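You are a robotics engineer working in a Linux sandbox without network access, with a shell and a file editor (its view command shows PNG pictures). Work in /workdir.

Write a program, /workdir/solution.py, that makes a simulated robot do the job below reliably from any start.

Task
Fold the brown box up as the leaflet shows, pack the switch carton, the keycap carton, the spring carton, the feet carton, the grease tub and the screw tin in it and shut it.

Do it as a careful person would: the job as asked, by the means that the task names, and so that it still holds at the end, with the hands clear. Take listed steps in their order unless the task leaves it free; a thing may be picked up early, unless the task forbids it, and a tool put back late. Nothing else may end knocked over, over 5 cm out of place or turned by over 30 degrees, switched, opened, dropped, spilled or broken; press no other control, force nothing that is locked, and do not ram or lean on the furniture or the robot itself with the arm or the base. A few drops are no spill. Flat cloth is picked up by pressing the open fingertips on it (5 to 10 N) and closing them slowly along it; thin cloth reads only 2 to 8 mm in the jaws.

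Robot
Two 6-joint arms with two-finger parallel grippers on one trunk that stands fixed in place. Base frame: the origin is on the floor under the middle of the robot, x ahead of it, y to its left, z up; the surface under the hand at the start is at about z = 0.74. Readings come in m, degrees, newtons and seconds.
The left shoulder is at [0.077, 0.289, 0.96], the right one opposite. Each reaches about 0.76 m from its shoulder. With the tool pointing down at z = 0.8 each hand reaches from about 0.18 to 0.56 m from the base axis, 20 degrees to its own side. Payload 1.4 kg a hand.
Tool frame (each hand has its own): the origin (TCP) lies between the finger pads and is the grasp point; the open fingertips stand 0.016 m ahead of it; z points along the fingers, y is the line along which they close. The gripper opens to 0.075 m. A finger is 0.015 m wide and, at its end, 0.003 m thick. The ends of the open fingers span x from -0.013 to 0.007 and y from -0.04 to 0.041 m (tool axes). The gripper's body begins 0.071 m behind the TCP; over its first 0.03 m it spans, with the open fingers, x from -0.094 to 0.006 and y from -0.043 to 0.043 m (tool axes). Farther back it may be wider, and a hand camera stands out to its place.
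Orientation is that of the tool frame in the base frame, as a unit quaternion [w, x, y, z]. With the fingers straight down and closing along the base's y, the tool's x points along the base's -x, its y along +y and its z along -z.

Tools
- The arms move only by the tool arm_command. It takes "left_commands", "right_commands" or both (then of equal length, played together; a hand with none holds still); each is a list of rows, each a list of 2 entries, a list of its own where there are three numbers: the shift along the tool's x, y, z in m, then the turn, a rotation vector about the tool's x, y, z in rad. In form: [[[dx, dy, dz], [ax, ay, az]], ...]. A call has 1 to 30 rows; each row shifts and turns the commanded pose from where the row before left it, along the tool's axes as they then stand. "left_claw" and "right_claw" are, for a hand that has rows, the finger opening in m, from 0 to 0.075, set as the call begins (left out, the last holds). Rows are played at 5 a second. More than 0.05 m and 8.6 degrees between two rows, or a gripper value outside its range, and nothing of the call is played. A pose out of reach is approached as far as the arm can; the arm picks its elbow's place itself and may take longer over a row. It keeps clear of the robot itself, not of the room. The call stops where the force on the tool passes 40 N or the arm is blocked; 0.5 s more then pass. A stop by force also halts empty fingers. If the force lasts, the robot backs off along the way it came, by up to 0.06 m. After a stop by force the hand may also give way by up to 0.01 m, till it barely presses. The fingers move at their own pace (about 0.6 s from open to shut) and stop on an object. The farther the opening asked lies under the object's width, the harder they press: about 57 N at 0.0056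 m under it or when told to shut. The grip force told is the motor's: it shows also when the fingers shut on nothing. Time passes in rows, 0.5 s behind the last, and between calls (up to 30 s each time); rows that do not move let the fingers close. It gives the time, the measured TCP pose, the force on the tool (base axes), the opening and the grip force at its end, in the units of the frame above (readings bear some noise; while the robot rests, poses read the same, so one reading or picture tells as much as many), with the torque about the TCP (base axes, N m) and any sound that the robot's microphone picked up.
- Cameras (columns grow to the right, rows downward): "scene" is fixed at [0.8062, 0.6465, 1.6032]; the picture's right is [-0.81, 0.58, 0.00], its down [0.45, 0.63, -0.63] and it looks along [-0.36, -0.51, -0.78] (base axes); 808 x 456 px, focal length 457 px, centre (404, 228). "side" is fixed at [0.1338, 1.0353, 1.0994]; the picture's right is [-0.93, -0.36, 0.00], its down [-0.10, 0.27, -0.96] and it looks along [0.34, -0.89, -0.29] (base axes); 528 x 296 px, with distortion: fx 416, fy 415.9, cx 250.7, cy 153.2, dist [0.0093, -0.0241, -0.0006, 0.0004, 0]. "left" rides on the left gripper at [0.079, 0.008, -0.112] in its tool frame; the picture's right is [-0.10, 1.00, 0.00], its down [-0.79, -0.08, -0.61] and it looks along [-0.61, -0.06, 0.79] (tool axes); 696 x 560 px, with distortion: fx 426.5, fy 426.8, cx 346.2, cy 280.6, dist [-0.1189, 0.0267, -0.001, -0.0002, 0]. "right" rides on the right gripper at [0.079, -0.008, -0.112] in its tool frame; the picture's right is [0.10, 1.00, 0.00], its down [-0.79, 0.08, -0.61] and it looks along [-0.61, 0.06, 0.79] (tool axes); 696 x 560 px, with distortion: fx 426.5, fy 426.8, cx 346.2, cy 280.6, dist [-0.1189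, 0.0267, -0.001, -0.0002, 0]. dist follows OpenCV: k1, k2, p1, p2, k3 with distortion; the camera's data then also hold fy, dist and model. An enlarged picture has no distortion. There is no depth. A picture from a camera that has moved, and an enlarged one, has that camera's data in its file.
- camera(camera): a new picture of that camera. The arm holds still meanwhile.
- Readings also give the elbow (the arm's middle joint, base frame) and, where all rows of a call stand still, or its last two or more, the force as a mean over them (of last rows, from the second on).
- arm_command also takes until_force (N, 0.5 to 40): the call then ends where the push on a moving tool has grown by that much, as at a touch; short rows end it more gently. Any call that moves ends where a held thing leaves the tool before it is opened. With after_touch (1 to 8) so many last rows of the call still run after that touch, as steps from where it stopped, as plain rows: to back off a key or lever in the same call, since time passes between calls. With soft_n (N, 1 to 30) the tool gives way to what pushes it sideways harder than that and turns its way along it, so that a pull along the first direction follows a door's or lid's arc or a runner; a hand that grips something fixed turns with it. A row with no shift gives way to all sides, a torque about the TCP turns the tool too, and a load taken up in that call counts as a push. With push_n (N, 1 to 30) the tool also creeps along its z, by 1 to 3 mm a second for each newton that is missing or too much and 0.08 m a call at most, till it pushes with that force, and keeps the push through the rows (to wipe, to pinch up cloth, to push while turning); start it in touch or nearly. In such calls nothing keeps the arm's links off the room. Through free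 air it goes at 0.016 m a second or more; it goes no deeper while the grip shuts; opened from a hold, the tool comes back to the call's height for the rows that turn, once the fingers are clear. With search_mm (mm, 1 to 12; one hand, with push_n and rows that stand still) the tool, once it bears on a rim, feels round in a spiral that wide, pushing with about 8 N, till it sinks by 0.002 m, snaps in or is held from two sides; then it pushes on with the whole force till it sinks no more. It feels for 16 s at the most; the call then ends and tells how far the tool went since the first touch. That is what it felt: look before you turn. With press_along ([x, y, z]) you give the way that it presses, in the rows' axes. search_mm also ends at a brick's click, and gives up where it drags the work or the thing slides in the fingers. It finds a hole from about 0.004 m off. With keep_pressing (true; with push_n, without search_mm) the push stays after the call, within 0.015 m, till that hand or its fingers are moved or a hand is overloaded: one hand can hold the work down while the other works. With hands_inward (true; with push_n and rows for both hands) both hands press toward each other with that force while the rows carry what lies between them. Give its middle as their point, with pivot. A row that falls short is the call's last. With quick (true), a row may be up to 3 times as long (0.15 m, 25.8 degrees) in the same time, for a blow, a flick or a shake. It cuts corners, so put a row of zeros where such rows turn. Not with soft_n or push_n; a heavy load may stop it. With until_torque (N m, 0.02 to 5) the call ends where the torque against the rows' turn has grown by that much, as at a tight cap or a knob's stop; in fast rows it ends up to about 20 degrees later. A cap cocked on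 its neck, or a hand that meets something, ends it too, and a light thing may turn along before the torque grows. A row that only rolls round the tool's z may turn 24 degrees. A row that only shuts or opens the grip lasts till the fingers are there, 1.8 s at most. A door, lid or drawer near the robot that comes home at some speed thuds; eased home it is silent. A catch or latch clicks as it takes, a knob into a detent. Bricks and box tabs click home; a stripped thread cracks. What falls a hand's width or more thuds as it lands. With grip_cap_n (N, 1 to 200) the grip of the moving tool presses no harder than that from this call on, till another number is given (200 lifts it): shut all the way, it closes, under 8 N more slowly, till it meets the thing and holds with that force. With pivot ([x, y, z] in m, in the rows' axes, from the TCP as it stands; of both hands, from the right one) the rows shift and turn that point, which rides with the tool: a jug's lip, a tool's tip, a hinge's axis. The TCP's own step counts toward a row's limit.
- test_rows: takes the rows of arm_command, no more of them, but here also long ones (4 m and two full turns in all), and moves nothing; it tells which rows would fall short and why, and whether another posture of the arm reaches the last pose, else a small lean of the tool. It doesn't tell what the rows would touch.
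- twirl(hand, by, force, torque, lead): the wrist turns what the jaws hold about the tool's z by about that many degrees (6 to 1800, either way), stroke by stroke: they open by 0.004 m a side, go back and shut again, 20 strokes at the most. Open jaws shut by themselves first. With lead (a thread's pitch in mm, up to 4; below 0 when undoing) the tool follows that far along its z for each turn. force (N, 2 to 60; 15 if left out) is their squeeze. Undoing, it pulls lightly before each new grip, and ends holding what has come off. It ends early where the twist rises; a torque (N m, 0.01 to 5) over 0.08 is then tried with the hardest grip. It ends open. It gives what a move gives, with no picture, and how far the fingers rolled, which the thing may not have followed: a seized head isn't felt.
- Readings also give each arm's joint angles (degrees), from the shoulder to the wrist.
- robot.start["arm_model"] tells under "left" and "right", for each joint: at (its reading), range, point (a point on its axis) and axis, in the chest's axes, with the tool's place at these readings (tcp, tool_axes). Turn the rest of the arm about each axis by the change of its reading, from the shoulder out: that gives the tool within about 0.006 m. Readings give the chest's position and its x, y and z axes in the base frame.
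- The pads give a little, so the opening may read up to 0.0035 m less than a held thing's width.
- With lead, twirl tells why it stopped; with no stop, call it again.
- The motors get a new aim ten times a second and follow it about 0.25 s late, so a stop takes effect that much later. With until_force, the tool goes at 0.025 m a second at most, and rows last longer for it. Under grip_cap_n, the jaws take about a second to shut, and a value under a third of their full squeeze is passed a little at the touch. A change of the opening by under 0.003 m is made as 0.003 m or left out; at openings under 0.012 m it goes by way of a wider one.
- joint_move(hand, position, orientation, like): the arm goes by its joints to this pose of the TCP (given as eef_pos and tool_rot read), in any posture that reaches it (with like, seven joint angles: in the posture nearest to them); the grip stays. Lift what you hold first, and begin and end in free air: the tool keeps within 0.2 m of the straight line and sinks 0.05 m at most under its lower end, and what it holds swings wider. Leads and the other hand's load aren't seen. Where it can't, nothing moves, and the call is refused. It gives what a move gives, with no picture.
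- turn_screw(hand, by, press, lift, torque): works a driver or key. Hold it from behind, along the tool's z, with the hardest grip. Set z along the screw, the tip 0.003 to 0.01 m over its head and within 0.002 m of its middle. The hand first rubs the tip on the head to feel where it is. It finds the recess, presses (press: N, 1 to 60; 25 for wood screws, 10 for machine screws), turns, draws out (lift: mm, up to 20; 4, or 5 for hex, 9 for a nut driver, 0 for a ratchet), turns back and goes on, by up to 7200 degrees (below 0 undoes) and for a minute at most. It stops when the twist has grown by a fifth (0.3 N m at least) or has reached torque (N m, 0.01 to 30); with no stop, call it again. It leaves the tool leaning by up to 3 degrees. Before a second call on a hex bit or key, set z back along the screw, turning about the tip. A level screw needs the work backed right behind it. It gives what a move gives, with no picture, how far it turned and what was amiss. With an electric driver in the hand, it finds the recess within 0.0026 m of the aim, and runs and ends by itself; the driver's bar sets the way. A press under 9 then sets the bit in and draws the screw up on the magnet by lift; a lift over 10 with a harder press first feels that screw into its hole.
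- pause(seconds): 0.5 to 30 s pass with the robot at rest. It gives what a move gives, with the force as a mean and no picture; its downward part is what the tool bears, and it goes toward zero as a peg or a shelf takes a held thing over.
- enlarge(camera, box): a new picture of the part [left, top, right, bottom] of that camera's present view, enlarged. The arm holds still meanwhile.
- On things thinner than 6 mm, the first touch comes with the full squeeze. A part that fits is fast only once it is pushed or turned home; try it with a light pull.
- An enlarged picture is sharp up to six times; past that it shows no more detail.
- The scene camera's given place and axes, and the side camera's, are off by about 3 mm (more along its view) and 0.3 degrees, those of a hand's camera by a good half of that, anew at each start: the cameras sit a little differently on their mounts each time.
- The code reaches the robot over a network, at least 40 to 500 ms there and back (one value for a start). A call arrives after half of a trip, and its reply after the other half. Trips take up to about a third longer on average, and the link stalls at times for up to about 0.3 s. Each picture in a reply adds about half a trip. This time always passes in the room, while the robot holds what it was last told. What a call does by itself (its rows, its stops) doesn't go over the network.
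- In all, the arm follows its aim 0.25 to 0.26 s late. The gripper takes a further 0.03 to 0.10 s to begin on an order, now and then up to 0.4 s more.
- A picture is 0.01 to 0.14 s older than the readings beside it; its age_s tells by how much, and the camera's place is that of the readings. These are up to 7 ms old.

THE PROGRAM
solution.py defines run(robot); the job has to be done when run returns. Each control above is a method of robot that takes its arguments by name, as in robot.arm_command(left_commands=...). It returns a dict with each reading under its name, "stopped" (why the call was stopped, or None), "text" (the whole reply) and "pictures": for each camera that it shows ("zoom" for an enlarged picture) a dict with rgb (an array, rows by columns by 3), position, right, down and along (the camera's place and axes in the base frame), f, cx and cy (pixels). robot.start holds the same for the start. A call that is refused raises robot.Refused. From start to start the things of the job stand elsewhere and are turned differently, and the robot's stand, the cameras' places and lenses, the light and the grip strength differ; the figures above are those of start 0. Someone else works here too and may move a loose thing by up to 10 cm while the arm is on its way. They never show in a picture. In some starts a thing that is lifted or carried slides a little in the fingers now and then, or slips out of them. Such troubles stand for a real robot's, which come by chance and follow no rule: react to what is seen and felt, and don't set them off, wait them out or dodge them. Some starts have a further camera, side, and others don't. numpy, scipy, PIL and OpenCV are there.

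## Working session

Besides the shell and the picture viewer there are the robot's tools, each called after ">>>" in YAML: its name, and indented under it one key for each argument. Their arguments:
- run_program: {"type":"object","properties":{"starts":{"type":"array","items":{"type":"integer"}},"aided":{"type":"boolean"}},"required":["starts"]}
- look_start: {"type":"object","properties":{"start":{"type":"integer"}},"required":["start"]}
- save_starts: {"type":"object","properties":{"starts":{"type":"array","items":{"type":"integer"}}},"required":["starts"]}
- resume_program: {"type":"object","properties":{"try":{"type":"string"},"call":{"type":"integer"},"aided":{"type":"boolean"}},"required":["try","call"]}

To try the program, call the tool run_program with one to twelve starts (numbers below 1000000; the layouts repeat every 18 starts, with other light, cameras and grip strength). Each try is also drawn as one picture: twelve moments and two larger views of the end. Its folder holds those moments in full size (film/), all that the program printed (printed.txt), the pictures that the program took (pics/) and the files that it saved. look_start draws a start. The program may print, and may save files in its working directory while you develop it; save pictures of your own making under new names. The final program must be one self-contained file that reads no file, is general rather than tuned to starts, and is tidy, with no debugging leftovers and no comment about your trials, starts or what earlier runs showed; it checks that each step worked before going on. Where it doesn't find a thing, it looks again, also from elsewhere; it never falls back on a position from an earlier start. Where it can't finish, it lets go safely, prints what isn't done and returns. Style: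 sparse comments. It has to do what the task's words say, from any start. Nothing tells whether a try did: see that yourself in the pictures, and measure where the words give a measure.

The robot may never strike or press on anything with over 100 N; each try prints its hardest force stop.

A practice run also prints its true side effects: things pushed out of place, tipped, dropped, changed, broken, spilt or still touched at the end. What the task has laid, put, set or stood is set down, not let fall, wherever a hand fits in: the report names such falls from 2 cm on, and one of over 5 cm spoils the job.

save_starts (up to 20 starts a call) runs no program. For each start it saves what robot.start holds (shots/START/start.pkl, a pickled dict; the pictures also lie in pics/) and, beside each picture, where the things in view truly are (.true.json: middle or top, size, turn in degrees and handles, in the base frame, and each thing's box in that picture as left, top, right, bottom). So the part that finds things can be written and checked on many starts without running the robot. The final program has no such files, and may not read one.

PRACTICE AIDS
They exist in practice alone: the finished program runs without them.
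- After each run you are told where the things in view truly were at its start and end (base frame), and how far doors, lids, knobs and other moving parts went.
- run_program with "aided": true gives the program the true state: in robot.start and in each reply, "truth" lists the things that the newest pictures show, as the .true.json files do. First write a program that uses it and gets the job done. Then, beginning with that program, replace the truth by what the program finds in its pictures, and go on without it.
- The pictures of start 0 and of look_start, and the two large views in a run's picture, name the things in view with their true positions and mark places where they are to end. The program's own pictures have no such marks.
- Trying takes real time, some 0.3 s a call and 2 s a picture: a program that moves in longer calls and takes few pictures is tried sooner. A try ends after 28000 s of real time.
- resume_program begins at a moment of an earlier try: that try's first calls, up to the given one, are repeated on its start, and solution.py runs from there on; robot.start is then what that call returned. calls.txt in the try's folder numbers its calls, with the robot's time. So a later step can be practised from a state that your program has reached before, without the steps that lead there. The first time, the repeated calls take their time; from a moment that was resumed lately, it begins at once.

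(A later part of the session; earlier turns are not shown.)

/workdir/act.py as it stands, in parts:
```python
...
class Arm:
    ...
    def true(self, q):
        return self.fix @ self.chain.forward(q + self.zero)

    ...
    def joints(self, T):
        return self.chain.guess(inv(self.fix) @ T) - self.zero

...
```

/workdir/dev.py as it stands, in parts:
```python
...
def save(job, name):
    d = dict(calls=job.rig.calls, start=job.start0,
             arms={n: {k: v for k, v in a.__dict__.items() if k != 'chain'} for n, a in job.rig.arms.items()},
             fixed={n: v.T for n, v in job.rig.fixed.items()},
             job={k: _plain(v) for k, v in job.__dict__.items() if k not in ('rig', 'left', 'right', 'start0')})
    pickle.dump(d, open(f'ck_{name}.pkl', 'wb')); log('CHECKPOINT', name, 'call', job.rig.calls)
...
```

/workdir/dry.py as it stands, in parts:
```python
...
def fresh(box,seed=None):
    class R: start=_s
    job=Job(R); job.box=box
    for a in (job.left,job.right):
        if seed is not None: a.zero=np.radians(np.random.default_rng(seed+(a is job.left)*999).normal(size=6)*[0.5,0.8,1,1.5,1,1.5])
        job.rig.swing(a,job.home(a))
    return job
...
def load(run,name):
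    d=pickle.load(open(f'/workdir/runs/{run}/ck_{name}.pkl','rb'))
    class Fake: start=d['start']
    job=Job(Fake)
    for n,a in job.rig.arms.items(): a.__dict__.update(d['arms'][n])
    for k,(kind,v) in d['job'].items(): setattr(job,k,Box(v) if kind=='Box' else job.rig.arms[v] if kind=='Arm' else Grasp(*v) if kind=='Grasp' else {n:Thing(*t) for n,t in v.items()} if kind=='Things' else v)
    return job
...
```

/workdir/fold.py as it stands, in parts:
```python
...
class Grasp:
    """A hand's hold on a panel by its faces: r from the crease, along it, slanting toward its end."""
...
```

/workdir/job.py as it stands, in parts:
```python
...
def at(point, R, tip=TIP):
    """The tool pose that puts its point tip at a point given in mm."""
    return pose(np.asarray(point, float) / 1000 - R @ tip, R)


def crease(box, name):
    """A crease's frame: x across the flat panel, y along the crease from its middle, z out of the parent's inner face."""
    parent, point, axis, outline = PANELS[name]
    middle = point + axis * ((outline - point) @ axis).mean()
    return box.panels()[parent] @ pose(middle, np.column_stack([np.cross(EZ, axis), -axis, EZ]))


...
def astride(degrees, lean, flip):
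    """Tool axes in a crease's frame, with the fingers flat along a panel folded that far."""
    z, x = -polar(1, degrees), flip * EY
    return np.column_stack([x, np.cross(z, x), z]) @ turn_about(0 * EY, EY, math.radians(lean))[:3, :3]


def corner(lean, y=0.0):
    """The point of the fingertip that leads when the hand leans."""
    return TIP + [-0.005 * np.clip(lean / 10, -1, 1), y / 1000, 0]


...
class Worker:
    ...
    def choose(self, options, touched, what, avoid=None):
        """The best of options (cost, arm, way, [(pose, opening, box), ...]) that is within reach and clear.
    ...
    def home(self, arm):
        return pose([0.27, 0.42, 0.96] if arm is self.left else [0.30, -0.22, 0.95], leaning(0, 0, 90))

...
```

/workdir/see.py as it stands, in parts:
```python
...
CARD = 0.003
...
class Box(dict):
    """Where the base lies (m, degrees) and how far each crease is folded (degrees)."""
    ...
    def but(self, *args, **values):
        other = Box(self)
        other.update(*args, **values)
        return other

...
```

View /workdir/sheet0.png

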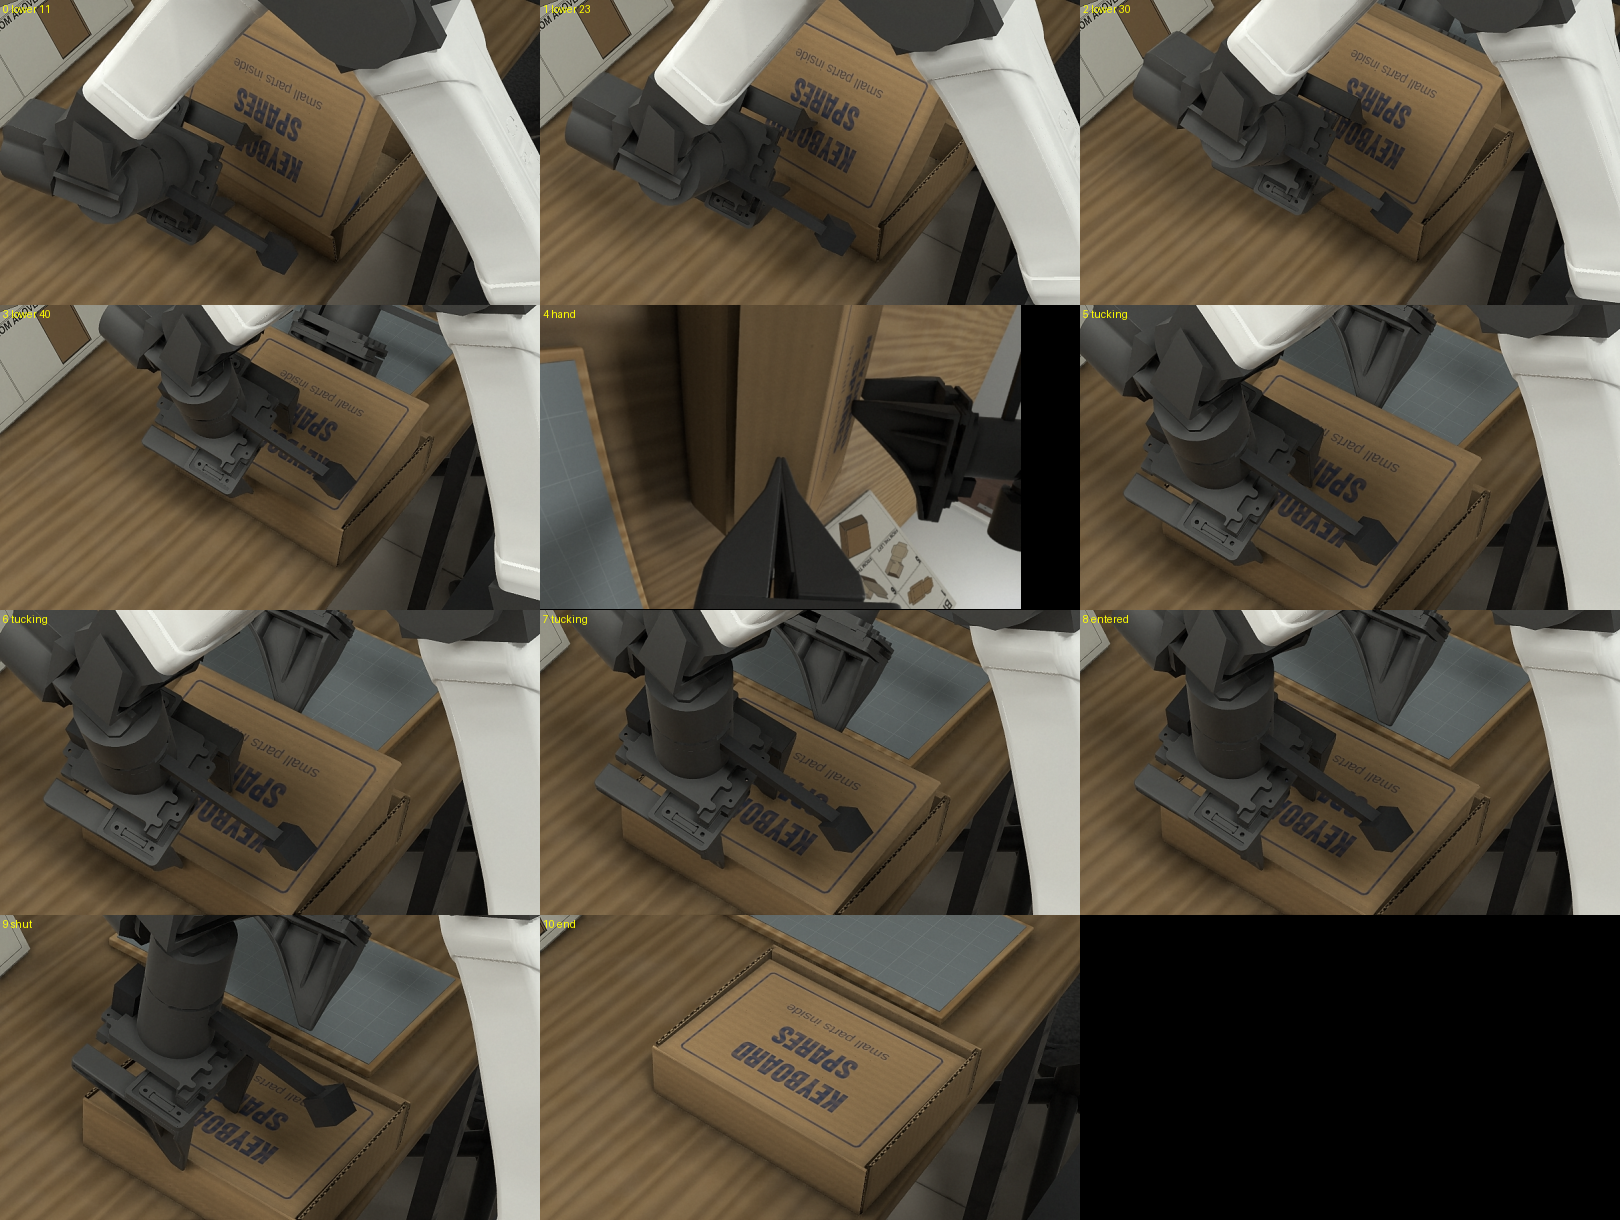

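```bash
cd /workdir && for n in 6 7 8 9 10 11 12 13 14 15; do echo "--- e$n"; cat e$n.py | cut -c1-220; done; grep -n "choose\|look\|\[.*\] " runs/026_start4/log.txt | cut -c1-170 | tail -32; grep -n "choose\|look" runs/028_start4/log.txt | cut -c1-170
```

```text
--- e6
def experiment(job):
    rig=job.rig; L=job.left
    F=lambda *f: job.box.frame[:3,:3]@np.array(f,float)
    a=10
    def tool(w,phi,dz=0):
        L.contact=TIP+[0,w/2000,0]
        return job.box.frame@at((-101.5+a,20,1.5+dz),rot(EY,phi)@leaning(0,0,0),L.contact)
    def rel():
        T=inv(job.box.frame)@L.now; w=L.opening
        log('      inner',1000*apply(T,TIP+[0,w/2,0]),'outer',1000*apply(T,TIP-[0,w/2,0]),'phi',round(math.degrees(math.asin(-T[2,1])),1),'F',L.force,'w',round(w*1000,1),'grip',rig.reply['left_grasp_force'],'t',rig.reply
    th=14
    for k,turn in enumerate((35,35,35,30)):
        job.box['near']=th
        w=min(66,53*math.cos(math.radians(th))+a)
        rig.move(L,tool(w+9,-2.3,20+53*math.sin(math.radians(th))),claw=(w+9)/1000); rig.settle(L); job.locate(L,dict(near=3))
        rig.move(L,tool(w+9,-2.3,8),step=0.015); rig.settle(L)
        rig.move(L,tool(w+9,-2.3,0),step=0.003); rig.press(L,F(0,0,-10),3); rel()
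        rig.play({L:[tool(w,-2.5)]*6},{L:0.0},grip_cap_n=6); rel(); snap(job,'closed',(-130,20,10),0.14)
        w=L.opening*1000
        rig.play({L:[tool(w,p) for p in np.arange(0,turn,2.5)]}); rel(); snap(job,f'turned {turn}',(-130,20,10),0.14)
        if k==0:
            rig.call('pause',seconds=20); rel(); snap(job,f'20 s',(-130,20,10),0.14)
        rig.play({L:[tool(75,turn-3)]*3},{L:0.075}); rel()
        rig.move(L,tool(75,turn-3,10),push=F(0,0,0)); rig.move(L,tool(75,5,70)); snap(job,'away',(-130,20,10),0.14)
        th=job.tb['near']
        save(job,f's{k}')
        if th>60: break
    rig.call('pause',seconds=30); snap(job,f'30 s',(-130,20,10),0.14)
--- e7
def experiment(job):
    rig=job.rig; L=job.left; Rr=job.right
    job.box.update(near=38)
    job.locate(L,dict(near=3))
    B=job.box.frame; F=lambda *f: B[:3,:3]@np.array(f,float)
    L.contact=TIP+[0,-0.015,0]
    def hook(x,z,lean): return B@at((x-101.5,30,z),leaning(lean,0,0),L.contact)
    rig.move(L,hook(-55,70,15),claw=0.03)
    H=B@at((45,-62,1.5),leaning(45,75,165))
    rig.move(Rr,shifted(H,0.06*EZ),claw=0.06); rig.settle(Rr); job.locate(Rr)
    rig.move(Rr,shifted(H,0.01*EZ)); rig.settle(Rr)
    rig.move(Rr,H,step=0.005); rig.press(Rr,F(0,0,-9),3); state(job,Rr)
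    rig.move(L,hook(-52,12,20),step=0.015); state(job,L); snap(job,'ready',(-100,20,20),0.2)
    save(job,'ready')
    for x,z,lean,f in ((-35,18,20,(1,0,1)),(-15,28,15,(2,0,1)),(0,32,10,(2,0,0)),(15,30,5,(2,0,-1)),(30,22,0,(1.5,0,-2)),(38,12,0,(1,0,-3)),(40,7,0,(0,0,-5))):
        rig.move(L,hook(x,z,lean),step=0.004,push=F(*f)); state(job,L); snap(job,f'{x} {z}',(-100,20,20),0.2)
    rig.call('pause',seconds=15); state(job,L); snap(job,f'held',(-100,20,20),0.2)
    rig.move(L,hook(10,40,0),hook(-30,60,0),step=0.01,push=F(0,0,0)); state(job,L); snap(job,f'released',(-100,20,20),0.2)
    save(job,'up')
    rig.call('pause',seconds=30); snap(job,f'released 30 s',(-100,20,20),0.2)
--- e8
def experiment(job):
    rig=job.rig; L=job.left; Rr=job.right
    rig.move(Rr,shifted(Rr.goal,0.08*EZ),push=np.zeros(3)); rig.move(Rr,job.park(Rr))
    job.box.update(near=54)
    job.locate(L,dict(near=3))
    B=job.box.frame; F=lambda *f: B[:3,:3]@np.array(f,float)
    L.contact=TIP
    def pinch(phi,r=8,off=0): 
        R=rot(EY,phi)
        return B@at(np.array([-101.5,20,0])+R@[off,0,r],R@leaning(0,0,0))
    def tq(): log('       torque',B[:3,:3].T@np.array(rig.reply['left_torque']),'phi',math.degrees(math.asin(-(inv(B)@L.now)[2,1])))
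    rig.move(L,pinch(-25,75),claw=0.04); rig.settle(L)
    rig.move(L,pinch(-25,14,-3),step=0.015); state(job,L); snap(job,'ready',(-100,20,20),0.2)
    rig.play({L:[pinch(-25,14)]*5},{L:0.0},grip_cap_n=200); state(job,L); tq(); snap(job,'shut',(-100,20,20),0.2)
    rig.press(L,F(0,0,-6)); 
    for phi in (0,15,30,40,50):
        try: rig.move(L,pinch(phi,14),degrees=4)
        except Trouble as e: log(e); break
        state(job,L); tq(); snap(job,f'{phi}',(-100,20,20),0.2); last=phi
    for i in range(4):
        rig.call('pause',seconds=3); tq()
    snap(job,f'held',(-100,20,20),0.2)
    rig.move(L,pinch(-10,14),degrees=4); tq()
    rig.grip(L,0.03); rig.move(L,pinch(-10,80),push=F(0,0,0)); snap(job,f'released',(-100,20,20),0.2)
    save(job,'up')
--- e9
def experiment(job):
    rig=job.rig
    job.survey(); job.look(); save(job,'surveyed')
    for i in range(5):
        if job.box['near']>=36: break
        job.hook('near')
    save(job,'hooked')
--- e10
def experiment(job):
    rig=job.rig; L=job.left
    for lean,toward in ((50,-100),(60,-20)):
        T=job.box.frame@at((-40,0,1.5),leaning(lean,toward,90))
        job.travel(L,shifted(T,0.03*EZ),0.0)
        rig.move(L,T,step=0.008)
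        try:
            for f in range(8,30,3):
                rig.press(L,-f*EZ,2)
                d=inv(L.told)@L.chain.forward(L.q)
                log(lean,f,'dev',round(1000*np.linalg.norm(d[:3,3]),1),round(math.degrees(np.linalg.norm(rotvec(d[:3,:3]))),1),'F',L.force)
            rig.press(L,0*EZ,5)
        except Trouble as e:
            log('stop',f,e); state(job,L)
        rig.move(L,shifted(T,0.04*EZ)); state(job,L)
    snap(job,'before',size=0.5)
    T=job.box.frame@at((0,20,1.5),leaning(0,0,0))
    job.travel(L,shifted(T,0.03*EZ),0.07)
    rig.move(L,T,step=0.008); rig.press(L,-4*EZ,2)
    for k in range(1,4):
        rig.move(L,shifted(T,[-0.02*k,0.03*k,0]),step=0.006,push=(-1.0,1.5,-4)); state(job,L); snap(job,'drag',size=0.5)
    rig.press(L,0*EZ,3); rig.move(L,shifted(L.goal,0.08*EZ)); snap(job,'after',size=0.5)
--- e11
def experiment(job):
    job.weight=None
    job.ears(); save(job,'ears'); snap(job,'done',size=0.35)
--- e12
def hook2(self, name, cap, down, inside, step, under, reopen):
        rig, rest = self.rig, self.box[name]
        span = polar(width(name), rest)[0] + inside
        wide = min(span + 5, 1000 * OPEN)
        level = 90 - math.degrees(3.0 / wide)
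        def tool(way, opening, degrees, lift=0.0):
            along, lean, flip = way[:3]
            return crease(self.box, name) @ at((-inside, along, 1.5 + lift), astride(degrees, lean, flip), corner(lean, -flip * opening / 2))
        clear = 25
        options = [(0.2 * abs(way[1]) + 0.02 * abs(way[0]) - 0.4 * way[3], arm, way,
                    [(tool(way, wide, level, clear), wide / 1000, self.box), (tool(way, wide, level), wide / 1000, self.box),
                     (tool(way, OPEN * 1000, 90 + way[3]), OPEN, self.box.but({name: rest + way[3]}))])
                   for arm in (self.left,)
                   for way in itertools.product((0, -25, 25, -50, 50), (0, 10, -10, 20, -20, 30), (1, -1), (28,))]
        arm, way = self.choose(options, (name, PANELS[name][0], "table"), f"the {name} panel's edge")
        arm.contact = corner(way[1], -way[2] * wide / 2)
        self.travel(arm, tool(way, wide, level, clear), wide / 1000)
        self.look(arm, **{name: 3})
        rig.move(arm, tool(way, wide, level, 7), step=0.015)
        rig.settle(arm)
        rig.move(arm, tool(way, wide, level), step=0.003)
        rig.press(arm, -down * EZ, 4)
        tilt(self, arm, name)
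        z = (inv(crease(self.box, name)) @ arm.now)[:3, 2]
        log('level', level, math.degrees(math.atan2(-z[2], -z[0])))
        level = math.degrees(math.atan2(-z[2], -z[0]))
        rig.move(arm, tool(way, wide, level)); tilt(self, arm, name)
        rig.play({arm: [tool(way, span, level + u) for u in np.linspace(0, 1.0, 8)]}, {arm: 0.0}, grip_cap_n=cap)
        shut = 1000 * arm.opening
        arm.contact = corner(way[1], -way[2] * shut / 2)
        tilt(self, arm, name)
        if reopen: rig.grip(arm, (shut + 3) / 1000, 2, grip_cap_n=200); tilt(self, arm, name)
        rig.grip(arm, (shut - under) / 1000, 2, grip_cap_n=200); tilt(self, arm, name)
        for turn in (10, 16, 22):
            rig.move(arm, tool(way, shut, 90 + turn), degrees=step)
            T = inv(crease(self.box, name)) @ arm.now
            rig.picture('scene', apply(crease(self.box, name), [0, 0, 0]), 0.2)
            tb = true_box(rig.truth)
            tips = sorted([1000 * apply(T, TIP + [0, s * arm.opening / 2, 0]) for s in (1, -1)], key=lambda p: p[0])
            log('     turn', turn, 'true', tb[name], 'overlap', round(width(name) * math.sin(math.radians(tb[name])) + 1.5 - tips[1][2], 1), 'in', tips[0][[0, 2]], 'open', round(1000 * arm.opening, 1), 'grip', rig.reply[
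            if 1000 * arm.opening < shut - 6: break
        else:
            self.pause(8); tilt(self, arm, name)
        loose = min(shut + 16, 1000 * OPEN)
        rig.play({arm: [tool(way, loose, 90 + turn)] * 3}, {arm: loose / 1000}, grip_cap_n=200)
        rig.press(arm, 0 * EZ, 4)
        rig.move(arm, tool(way, loose, 90 + turn, 10), tool(way, loose, 90 + turn / 3, 40), step=0.015)
        self.look(arm, **{name: 8})
def experiment(job):
    for a in (('far',5,16,7,2.5,1.2,0),('tuck',5,16,7,2.5,1.8,0),('near wing',5,16,7,2.5,1.2,1),('far wing',5,16,7,2.5,1.8,1)):
        try: hook2(job,*a)
        except Trouble as e:
            log(e); job.rig.move(job.left,shifted(job.left.now,0.05*EZ),claw=0.07); job.look()
--- e13
def experiment(job):
    job.weight=None; job.left.adrift=job.right.adrift=False
    job.side('near',{}); job.box['far']=86; job.side('far',{}); save(job,'sides')
    job.look(**{n:8 for n in NAMES if n.endswith(' ear')}); snap(job,'sides',size=0.35)
--- e14
def experiment(job):
    job.rig.press(job.right,0*EZ)
    job.steer({job.right: job.hold}, job.box.but(x=0.39,y=0.11,yaw=5), step=0.006, degrees=2)
    job.release(job.right, job.hold)
    job.hold=job.hold_front([job.box.but(p) for p in STATIONS.values()])
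    job.wing('near wing',job.hold); job.rest(job.left); save(job,'near')
    job.wing('far wing',job.hold); job.rest(job.left); job.look(); snap(job,'end',(0,100,80),0.4); save(job,'wings')
--- e15
def experiment(job):
    job.box['near back ear']=90
    job.tuck(job.hold); snap(job,'tucked',(0,100,60),0.4); save(job,'tucked')
    job.rig.press(job.right,0*EZ)
    job.steer({job.right: job.hold}, job.box.but(x=0.39,y=0.125,yaw=5), step=0.006, degrees=2)
    job.release(job.right,job.hold); job.stock=0.014
    job.prop(job.right,-1)
    job.lower(); save(job,'lowered')
    job.insert()
    job.rest(job.left); job.rest(job.right); job.pause(20)
    snap(job,'end',(0,0,30),0.25); job.look(lid=4)
1:choose the near panel left ((33, 0, 0, -1), 0, [{'x': np.float64(0. -7.5 of 25
2:look 405 0.81/238 0.69/78 [ 1.4 -1.5 -0.3] err 4.7 -9.9 -1.1 near=79/78
3:     left tip [-108.    -1.8   28.4] lag [-0.2 -1.8 -3.9] F [ 1.4 -0.9  1.5] open 2.0 grip 59.7 q [ 36.  22. 129.  25.  99. -46.]
4:look 413 0.70/240 0.74/75 [ 1.1 -2.2  1.1] err 5.1 -9.1 -0.9 
6:choose the inner panel right ((55, -168), 25, np.int64(51), np.int64( -7.5 of 51
7:choose the near back ear panel left ((38, np.float64(8.0), np.float64(-90.0) -3.0 of 40
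8:look 422 0.82/142 0.83/70 [1.5 1.  1. ] err 5.2 -9.3 -0.9 near back ear=0/-1
9:     left tip [-108.5  110.    34.5] lag [ 0.3 -6.  -2.9] F [ 0.3 -0.9  0.6] open 1.9 grip 60.0 q [-24.   8. 146.  20.  84.  57.]
10:[0] to | x 0.3816 y 0.2241 yaw -6.6 z 0.743 tilt 1 near back ear=150 near=80 front=1 far front ear=-10 back=-1 near front ear=-1
11:     left tip [-91.1  48.2  40.4] lag [-1.   3.1 -0.6] F [0.9 3.2 2.6] open 1.9 grip 59.8 q [ 15.   8. 143.  22.  93. -54.]
12:look 434 0.73/182 0.77/143 [ 1.  -1.3  2.4] err 4.8 -9.5 -1.2 near=80/80 near back ear=91/89
27:    arm, (grasp, ahead, plan) = self.choose(options, (name,), f"the {name} panel")
29:  File "solution.py", line 920, in choose
4:choose the far front ear panel left ((38, np.float64(8.0), np.float64(-70.0) 4.9 of 32
5:choose a place to hold the box down right (('inner', -75, -172), 35, np.int64(33), -2.7 of 385
6:look 500 0.68/301 0.81/82 [-0.3 -1.3 -0.6] err 4.9 -9.3 -1.0 far front ear=82/83
10:look 511 0.70/307 0.84/84 [ 0.1  0.1 -0.7] err 5.4 -9.4 -1.1 far=84/85 far front ear=87/88
11:choose the near panel left ((33, 0, 0, 1), 0, [{'x': np.float64(0.3 -7.5 of 30
12:look 517 0.72/226 0.70/82 [ 0.2 -0.8  1.4] err 5.3 -9.4 -1.2 near=82/80
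14:look 525 0.76/235 0.75/78 [ 0.5 -1.   1.3] err 4.5 -9.4 -1.2 
16:choose the near panel left ((33, 0, 0, 1), 0, [{'x': np.float64(0.3 -7.5 of 26
17:look 528 0.77/233 0.72/71 [ 1.1 -0.6  0.4] err 4.5 -9.3 -1.2 near=83/81
19:look 532 0.66/215  err 4.5 -9.8 -1.2 front=-0/0 back=11/11
22:choose the inner panel right ((36, -15, 0, -1), 34, [{'x': np.float64 26.3 of 93
23:look 536 0.68/216 0.62/158 [1.6 1.1 3.2] err 4.3 -10.4 -1.3 inner=1/0
29:look 552 0.72/233 0.69/145 [-0.   2.   0.9] err 4.9 -9.6 -1.0 front=16/0 rim=16/0 inner=16/0
```

```bash
cd /workdir && for r in 026 027 028 029 031 036 039 042; do echo "== $r"; sed -n '/^RESUME=/,$p' runs/${r}_start4/solution.py 2>/dev/null | cut -c1-200; done; ls runs/026_start4 | head -20; ls runs | tr '\n' ' '
```

```text
== 026
RESUME=('021_start4','far')
def experiment(job):
    job.box.update({'far front ear':-10,'far back ear':-10})
    job.carry(dict(x=0.39,y=0.215,yaw=-8)); save(job,'placed')
    job.ears(); save(job,'ears'); snap(job,'done',size=0.35)
== 027
RESUME=('026_start4','placed')
def experiment(job):
    job.weight=None
    job.ears(); save(job,'ears'); snap(job,'done',size=0.35)
== 028
RESUME=('027_start4','ears')
def probe(job):
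    arm=job.right
    for z,yy in ((0.80,90),(0.80,0),(0.9,90)):
        T=pose([0.30,-0.05,z],leaning(0,0,yy)); d=inv(arm.told)@T
        rows=[[d[:3,3].tolist(),rotvec(d[:3,:3]).tolist()]]+[[(T[:3,:3].T@[-0.005,0,0]).tolist(),[0,0,0]]]*29
        r=job.rig.robot.test_rows(right_commands=rows); job.rig.calls+=1; log(z,yy,r['text'][:330])
def experiment(job):
    probe(job)
    job.rest(job.left)
    job.ear('far front ear'); job.rest(job.right)
    job.carry(dict(x=0.385,y=0.185,yaw=-6)); save(job,'ears')
    job.front(); save(job,'front'); snap(job,'done',size=0.35)
== 029
RESUME=('028_start4','ears')
def experiment(job):
    job.right.adrift=True; job.left.adrift=False
    job.front(); save(job,'front'); snap(job,'done',size=0.35)
    job.roll(); save(job,'rolled'); job.pause(3); snap(job,'done',size=0.25)
== 031
RESUME=('028_start4','ears')
def experiment(job):
    job.right.adrift=True; job.left.adrift=False
    job.front(); save(job,'front'); snap(job,'done',size=0.35)
    job.roll(); save(job,'rolled'); job.pause(3); snap(job,'done',size=0.25)
== 036
RESUME=('031_start4','front')
def roll(self):
    rig, arm = self.rig, self.right
    start = self.box

    def shape(slope):
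        front, rim = (np.interp(slope, (start["front"] + start["rim"] + start["inner"], 115, 165, 180, 225, 270), v) for v in (
            (start["front"], 90, 90, 86, 88, 90), (start["rim"], 14, 58, 70, 80, 90)))
        return start.but(front=front, rim=rim, inner=slope - front - rim)

    def hand(slope):
        return [np.interp(slope, (50, 130, 180, 200, 225, 255, 270), values) for values in (
            (42, 30, 22, 18, 12, 5, 0), (27, 27, 29, 30, 33, 35, 36), (0.01, 0.05, 0.05, 0.045, 0.036, 0.022, 0.011))]

    def tool(way, slope, back=0.0):
        (along, slant, flip), (lean, r, opening), box = way, hand(slope), shape(slope)
        point = polar(r, box["inner"], along) + polar(1.5 + back, box["inner"] - 90)
        R = box.frame[:3, :3] @ rot(EX, lean) @ rot(EY, slant) @ frame(-EZ, flip * EY)
        return at(1000 * apply(crease(box, "inner"), point / 1000), R, TIP + EY * flip * opening / 2)

    first = start["front"] + start["rim"] + start["inner"]
    stages = (first, 115, 165, 200, 235, 270)
    options = [(0.1 * abs(way[1]) + 0.05 * abs(way[0]), arm, way, [(tool(way, s), hand(s)[2], shape(s)) for s in stages])
               for way in itertools.product((0, -15, 15, 30), (0, -10, -20), (1, -1))]
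    way = self.choose(options, ("front", "rim", "inner", "near front ear", "far front ear"), "the inner wall")[1]
    self.travel(arm, tool(way, first, 20) @ pose(-0.02 * EZ), hand(first)[2])
    self.look(arm, front=3, rim=3, inner=3)
    start = self.box
    rig.move(arm, tool(way, first, 12), tool(way, first, 4), step=0.008)
    inward = self.box.frame[:3, 1]
    for slope in np.r_[np.linspace(first, 165, 22)[1:], np.linspace(165, 270, 29)[1:]]:
        least, most = (np.interp(slope, (130, 160, 175, 230), v) for v in ((0, 0, -2, -2), (2, 1, 0, 1)))
        arm.contact = TIP + EY * way[2] * arm.opening / 2
        rig.track(arm, tool(way, slope), [(inward, least, most), (EZ, -8, 2)], hand(slope)[2])
        if slope in (165, 180, 195, 210, 225, 240, 255, 270):
            state(self, arm); snap(self, f'{slope:.0f}', (0, -70, 30), 0.25)
    self.box = shape(270)

def experiment(job):
    job.weight=None; job.left.adrift=job.right.adrift=False
    rig=job.rig
    back = np.sign(crease(job.box, "near")[:3, 1] @ job.box.frame[:3, 1])
    grasps = [(0.2 * (20 - slant), Grasp("near", 33, 40 * back, -slant * back, flip)) for slant in (20, 10, 0) for flip in (1, -1)]
    _, side, _ = job.pinch(grasps, [(0, [job.box.but(near=91)])], arms=[job.left])
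    job.steer({job.left:side}, job.box.but(near=91), {job.left:-10*EZ})
    job.side_=side
    save(job,'held')
    roll(job)
    save(job,'rolled')
    arm=job.right
    rig.grip(arm, 0.0, 6, grip_cap_n=12); state(job, arm); snap(job,'cap12',(0,-70,30))
    rig.press(arm,-18*EZ,4); state(job, arm); snap(job,'down',(0,-70,30))
    rig.press(arm,0*EZ,4); rig.grip(arm,0.03,grip_cap_n=200); snap(job,'open',(0,-70,30))
== 039
RESUME=('036_start4','held')
def experiment(job):
    hold=job.roll(); job.hold=hold
    log('locked', job.lock(hold))
    job.release(job.left, job.side_); job.rest(job.left)
    job.look(); snap(job,'locked',size=0.35)
    save(job,'locked')
    job.back(hold); save(job,'back')
    job.wings(); save(job,'wings')
== 042
RESUME=('039_start4','locked')
def experiment(job):
    job.box.update(WALLED); job.locked=set(WALLED)
    job.rest(job.left)
    job.steer({job.right: job.hold}, job.box.but(PACKING), step=0.006, degrees=2)
    job.back(job.hold); save(job,'back')
    job.wings(); save(job,'wings')
calls.txt
ck_placed.pkl
film
film.png
log.txt
look405.pkl
look413.pkl
look422.pkl
look434.pkl
pics
printed.txt
sheet0.png
shot0.jpg
solution.py
002_start4 003_start4 004_start13 004_start4 005_start4 006_start4 007_start4 008_start4 009_start4 010_start4 011_start4 012_start4 013_start4 014_start4 015_start4 016_start4 017_start4 018_start4 019_start4 020_start4 021_start4 022_start4 023_start4 024_start4 025_start4 026_start4 027_start4 028_start4 029_start4 030_start4 031_start4 032_start4 033_start4 034_start4 035_start4 036_start4 037_start4 038_start4 039_start4 040_start4 041_start4 042_start4 043_start4 044_start4 045_start4 046_start4 047_start4 048_start4 049_start4 050_start4 # NOTES (working memory)
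```

```bash
cd /workdir && cat > t27.py <<'E'
import dry
from dry import *
dry.QUIET=True
def ok(job,name,to):
    grasps=[Grasp(name,r,along,slant,flip) for r in (31,36) for along in (0,-40,40) for slant in range(-45,46,15) for flip in (1,-1)]
    up=job.box.but({name:90})
    options=[(0.1*abs(g.slant),job.left,g,[(g.tool(b),CARD,b) for b in (up.but({name:to}),up.but({name:120}),up)]) for g in grasps]
    try: return job.choose(options,(name,),'')[1]
    except Trouble: return None
def hook(job,name):
    job.left.q=job.left.want=job.left.joints(job.home(job.left))
    w=66
    def tool(way, opening, degrees, lift=0.0):
        along, lean, flip = way[:3]
        return crease(job.box, name) @ at((-7, along, 1.5 + lift), astride(degrees, lean, flip), corner(lean, -flip * opening / 2))
    for turn in (55,48,42,35,28,22):
        options=[(0,job.left,way,[(tool(way,w,87,30),w/1000,job.box),(tool(way,w,87),w/1000,job.box),(tool(way,w,90+turn),w/1000,job.box.but({name:turn}))]) for way in itertools.product((0,-25,25,-50,50),(0,10,-10,20,-20),(1,-1))]
        try: job.choose(options,(name,'base','table'),''); return turn
        except Trouble: pass
    return 0
for yaw in (-10,5,20,35):
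    print('yaw',yaw)
    for y in (0.16,0.2,0.24):
        row=[]
        for x in (0.37,0.39,0.41,0.43):
            out=[]
            for name in ('near','far'):
                job=fresh(Box(x=x,y=y,yaw=yaw,near=90 if name=='far' else 0)); job.stock=0.04
                if name=='far': out.append(hook(job,name))
                out.append(next((to for to in (156,153,150,146,140,130) if ok(job,name,to)),0))
            row.append('%3d h%2d %3d'%tuple(out))
        print(y,' | '.join(row))
E
time python3 t27.py
```

```text
yaw -10
0.16 140 h55 153 | 130 h55 153 | 130 h55 153 | 130 h 0 153
0.2 140 h55 153 | 130 h55 153 | 130 h55 153 | 130 h55 153
0.24 140 h55 153 | 130 h55 153 | 130 h55 153 | 130 h55 153
yaw 5
0.16 146 h55 153 | 146 h55 153 | 146 h55 153 | 140 h55 153
0.2 146 h55 153 | 146 h55 153 | 140 h55 153 | 140 h55 153
0.24 146 h55 153 | 140 h55 153 | 140 h55 153 | 130 h55 153
yaw 20
0.16 153 h55 153 | 153 h55 153 | 150 h55 153 | 146 h55 153
0.2 153 h55 153 | 150 h55 153 | 146 h55 153 | 146 h55 153
0.24 150 h55 153 | 150 h55 153 | 146 h55 153 | 146 h55 153
yaw 35
0.16 153 h55 153 | 153 h55 153 | 153 h55 153 | 153 h55 153
0.2 153 h55 153 | 153 h55 153 | 153 h55 153 | 153 h55 153
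0.24 153 h55 153 | 153 h55 153 | 153 h55 153 | 153 h55 153
real	0m49.390s
user	0m49.272s
sys	0m0.152s
```

```bash
cd /workdir && python3 -c "
from PIL import Image
a=Image.open('start0/pics/000_scene.png');b=Image.open('shots/9/pics/000_scene.png')
M=Image.new('RGB',(a.width+b.width,max(a.height,b.height)));M.paste(a,(0,0));M.paste(b,(a.width,0));M.save('tmp.png')"
python3 - <<'E'
import json
for n in range(18):
    T=json.load(open(f'/workdir/shots/{n}/pics/000_scene.true.json')); T=T if isinstance(T,list) else T['things']
    d={t['name']:t for t in T}
    b=d['brown box']; p=d.get('spare parts board')
    print(n,b['centre'][:2],b['yaw'],p and (p['centre'][:2],p['yaw']),[ (k,d[k]['centre'][:2]) for k in d if 'leaf' in k])
E
```

```text
0 [0.454, 0.197] -13.0 ([0.472, -0.133], -89.0) []
1 [0.431, 0.214] 27.0 ([0.453, -0.131], -93.0) []
2 [0.454, 0.204] -6.0 None []
3 [0.459, 0.234] -11.0 ([0.451, -0.128], -91.0) []
4 [0.457, 0.197] -11.0 None []
5 [0.419, 0.167] 6.0 ([0.475, -0.125], -90.0) []
6 [0.49, 0.214] -26.0 ([0.474, -0.132], -89.0) []
7 [0.472, 0.15] 8.0 ([0.453, -0.143], -83.0) []
8 [0.481, 0.198] 18.0 None []
9 [0.442, 0.219] 29.0 None []
10 [0.475, 0.222] 22.0 ([0.472, -0.122], -102.0) []
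11 [0.414, 0.134] 6.0 ([0.45, -0.153], -85.0) []
12 [0.419, 0.158] 0.0 ([0.478, -0.125], -89.0) []
13 [0.488, 0.189] 4.0 None []
14 [0.44, 0.211] -27.0 None []
15 [0.432, 0.218] -20.0 ([0.497, -0.132], -95.0) []
16 [0.484, 0.184] 6.0 ([0.458, -0.133], -86.0) []
17 [0.453, 0.213] 24.0 None []
```

View /workdir/tmp.png

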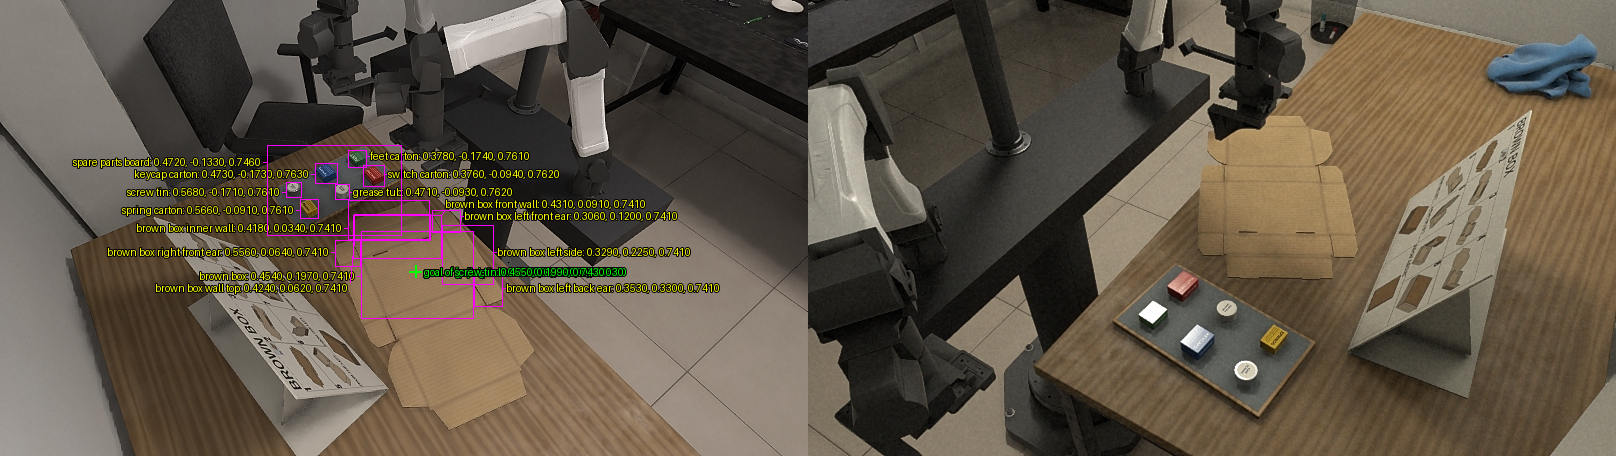

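```bash
cd /workdir && for r in $(grep -l "drag" runs/*/log.txt); do echo $r; grep -A1 "drag\|before\|after" $r | cut -c1-170; done; for r in 019 021; do echo "== $r"; grep "choose\|look" runs/${r}_start4/log.txt | cut -c1-130 | tail -22; done
```

```text
== 019
look 54 0.79/260 0.81/94 [ 2.1 -0.7  0.8] err 4.7 -10.3 -1.2 near=5/5
choose the near panel's edge left (0, 0, 1, 28) -18.7 of 179
look 57 0.75/251 0.79/89 [ 1.7 -0.6  1.2] err 4.8 -10.4 -1.2 near=6/5
look 71 0.80/261 0.78/101 [ 1.5 -0.5  1. ] err 4.8 -10.4 -1.2 near=8/8
choose the near panel's edge left (0, 0, 1, 35) -18.8 of 179
look 74 0.74/250 0.77/93 [ 1.6 -0.3  1.3] err 4.7 -10.4 -1.2 near=8/8
look 88 0.82/255 0.81/89 [ 2.1 -0.8  1.1] err 5.0 -10.6 -1.1 near=21/21
choose the near panel's edge left (0, 0, 1, 28) -18.7 of 179
look 91 0.78/247 0.90/105 [ 0.7 -0.3  1.9] err 4.9 -10.6 -1.1 near=21/21
look 108 0.78/253 0.71/91 [ 2.  -0.6  1.1] err 4.7 -10.6 -1.1 near=27/28
choose the near panel's edge left (0, 0, 1, 28) -18.7 of 179
look 111 0.76/247 0.72/106 [ 1.5 -0.6  1.3] err 4.9 -10.6 -1.1 near=28/28
look 124 0.81/256 0.77/93 [ 2.2 -0.7  1.3] err 4.7 -10.6 -1.1 near=33/33
choose the near panel left ((31, 0, 10, 1), 25, [{'x': np.float64(0 13.1 of 73
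look 128 0.78/289 0.84/169 [2.4 1.6 1.3] err 4.6 -10.6 -1.1 near=32/33
look 137 0.79/216  err 5.2 -10.2 -1.1 
look 148 0.79/211 0.83/81 [ 1.1 -1.7  2.1] err 5.1 -9.9 -1.1 near=79/79
choose the far panel's edge left (0, 0, -1, 26) -17.9 of 45
look 151 0.77/175 0.85/46 [-1.7 -0.2 -0.6] err 5.1 -9.8 -1.0 far=1/1
look 168 0.83/182 0.86/64 [-1.7 -0.6 -0.5] err 5.1 -10.1 -1.0 far=7/8
choose the far panel's edge left (0, 0, -1, 55) -29.2 of 240
look 171 0.77/172 0.75/52 [-3.2 -0.6 -0.9] err 5.3 -10.1 -0.9 far=7/8
== 021
choose the far panel's edge left (0, 0, -1, 22) -16.3 of 45
look 151 0.82/175 0.87/46 [-2.1 -0.3 -0.6] err 5.0 -9.8 -1.1 far=1/1
look 185 0.78/181 0.89/64 [-1.9 -0.6 -0.6] err 5.1 -9.7 -1.1 far=3/4
choose the far panel's edge left (0, 0, -1, 22) -16.3 of 43
look 188 0.73/173 0.90/48 [-2.4 -0.4 -0.3] err 5.3 -10.0 -1.1 far=4/4
look 222 0.80/182 0.94/63 [-2.  -0.4 -0.4] err 5.0 -9.9 -1.0 far=3/4
choose the far panel's edge left (0, 0, -1, 22) -16.0 of 41
look 225 0.75/173 0.73/48 [-2.7 -0.4 -0.5] err 5.2 -10.0 -0.9 far=3/4
look 259 0.80/181 0.95/65 [-2.3 -0.7 -0.5] err 5.0 -9.9 -1.0 far=5/5
choose the far panel's edge left (25, 0, -1, 22) -15.8 of 38
look 262 0.75/151 0.73/60 [-1.8 -0.9 -1. ] err 5.5 -9.9 -0.9 far=4/5
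look 296 0.82/168 0.81/63 [-1.1 -0.4  0.1] err 5.1 -10.4 -1.0 far=10/10
choose the far panel's edge left (0, 0, -1, 55) -29.5 of 258
look 299 0.81/175 0.81/52 [-2.1 -0.5 -0.5] err 5.2 -10.6 -1.0 far=10/10
look 339 0.86/193 0.82/66 [-1.9 -0.1 -0.2] err 5.1 -10.5 -1.0 far=36/36
choose the far panel's edge left (0, 0, -1, 55) -29.5 of 258
look 342 0.69/178 0.76/65 [-2.7 -0.1 -0.4] err 5.5 -10.3 -0.9 far=35/36
look 380 0.76/187 0.83/44 [-1.3 -0.1 -0.3] err 4.7 -9.9 -1.0 far=67/68
choose the far panel left ((31, 0, 0, -1), 25, [{'x': np.float64(0 1.8 of 324
look 383 0.76/181 0.66/68 [-2.2 -0.2 -0.3] err 4.9 -10.0 -1.0 far=67/68
look 401 0.63/187 0.33/46 [ 0.1 -0.1 -0.3] err 4.8 -9.8 -1.1 far=86/87 far front ear=0/-10 far back ear=0/-11
```

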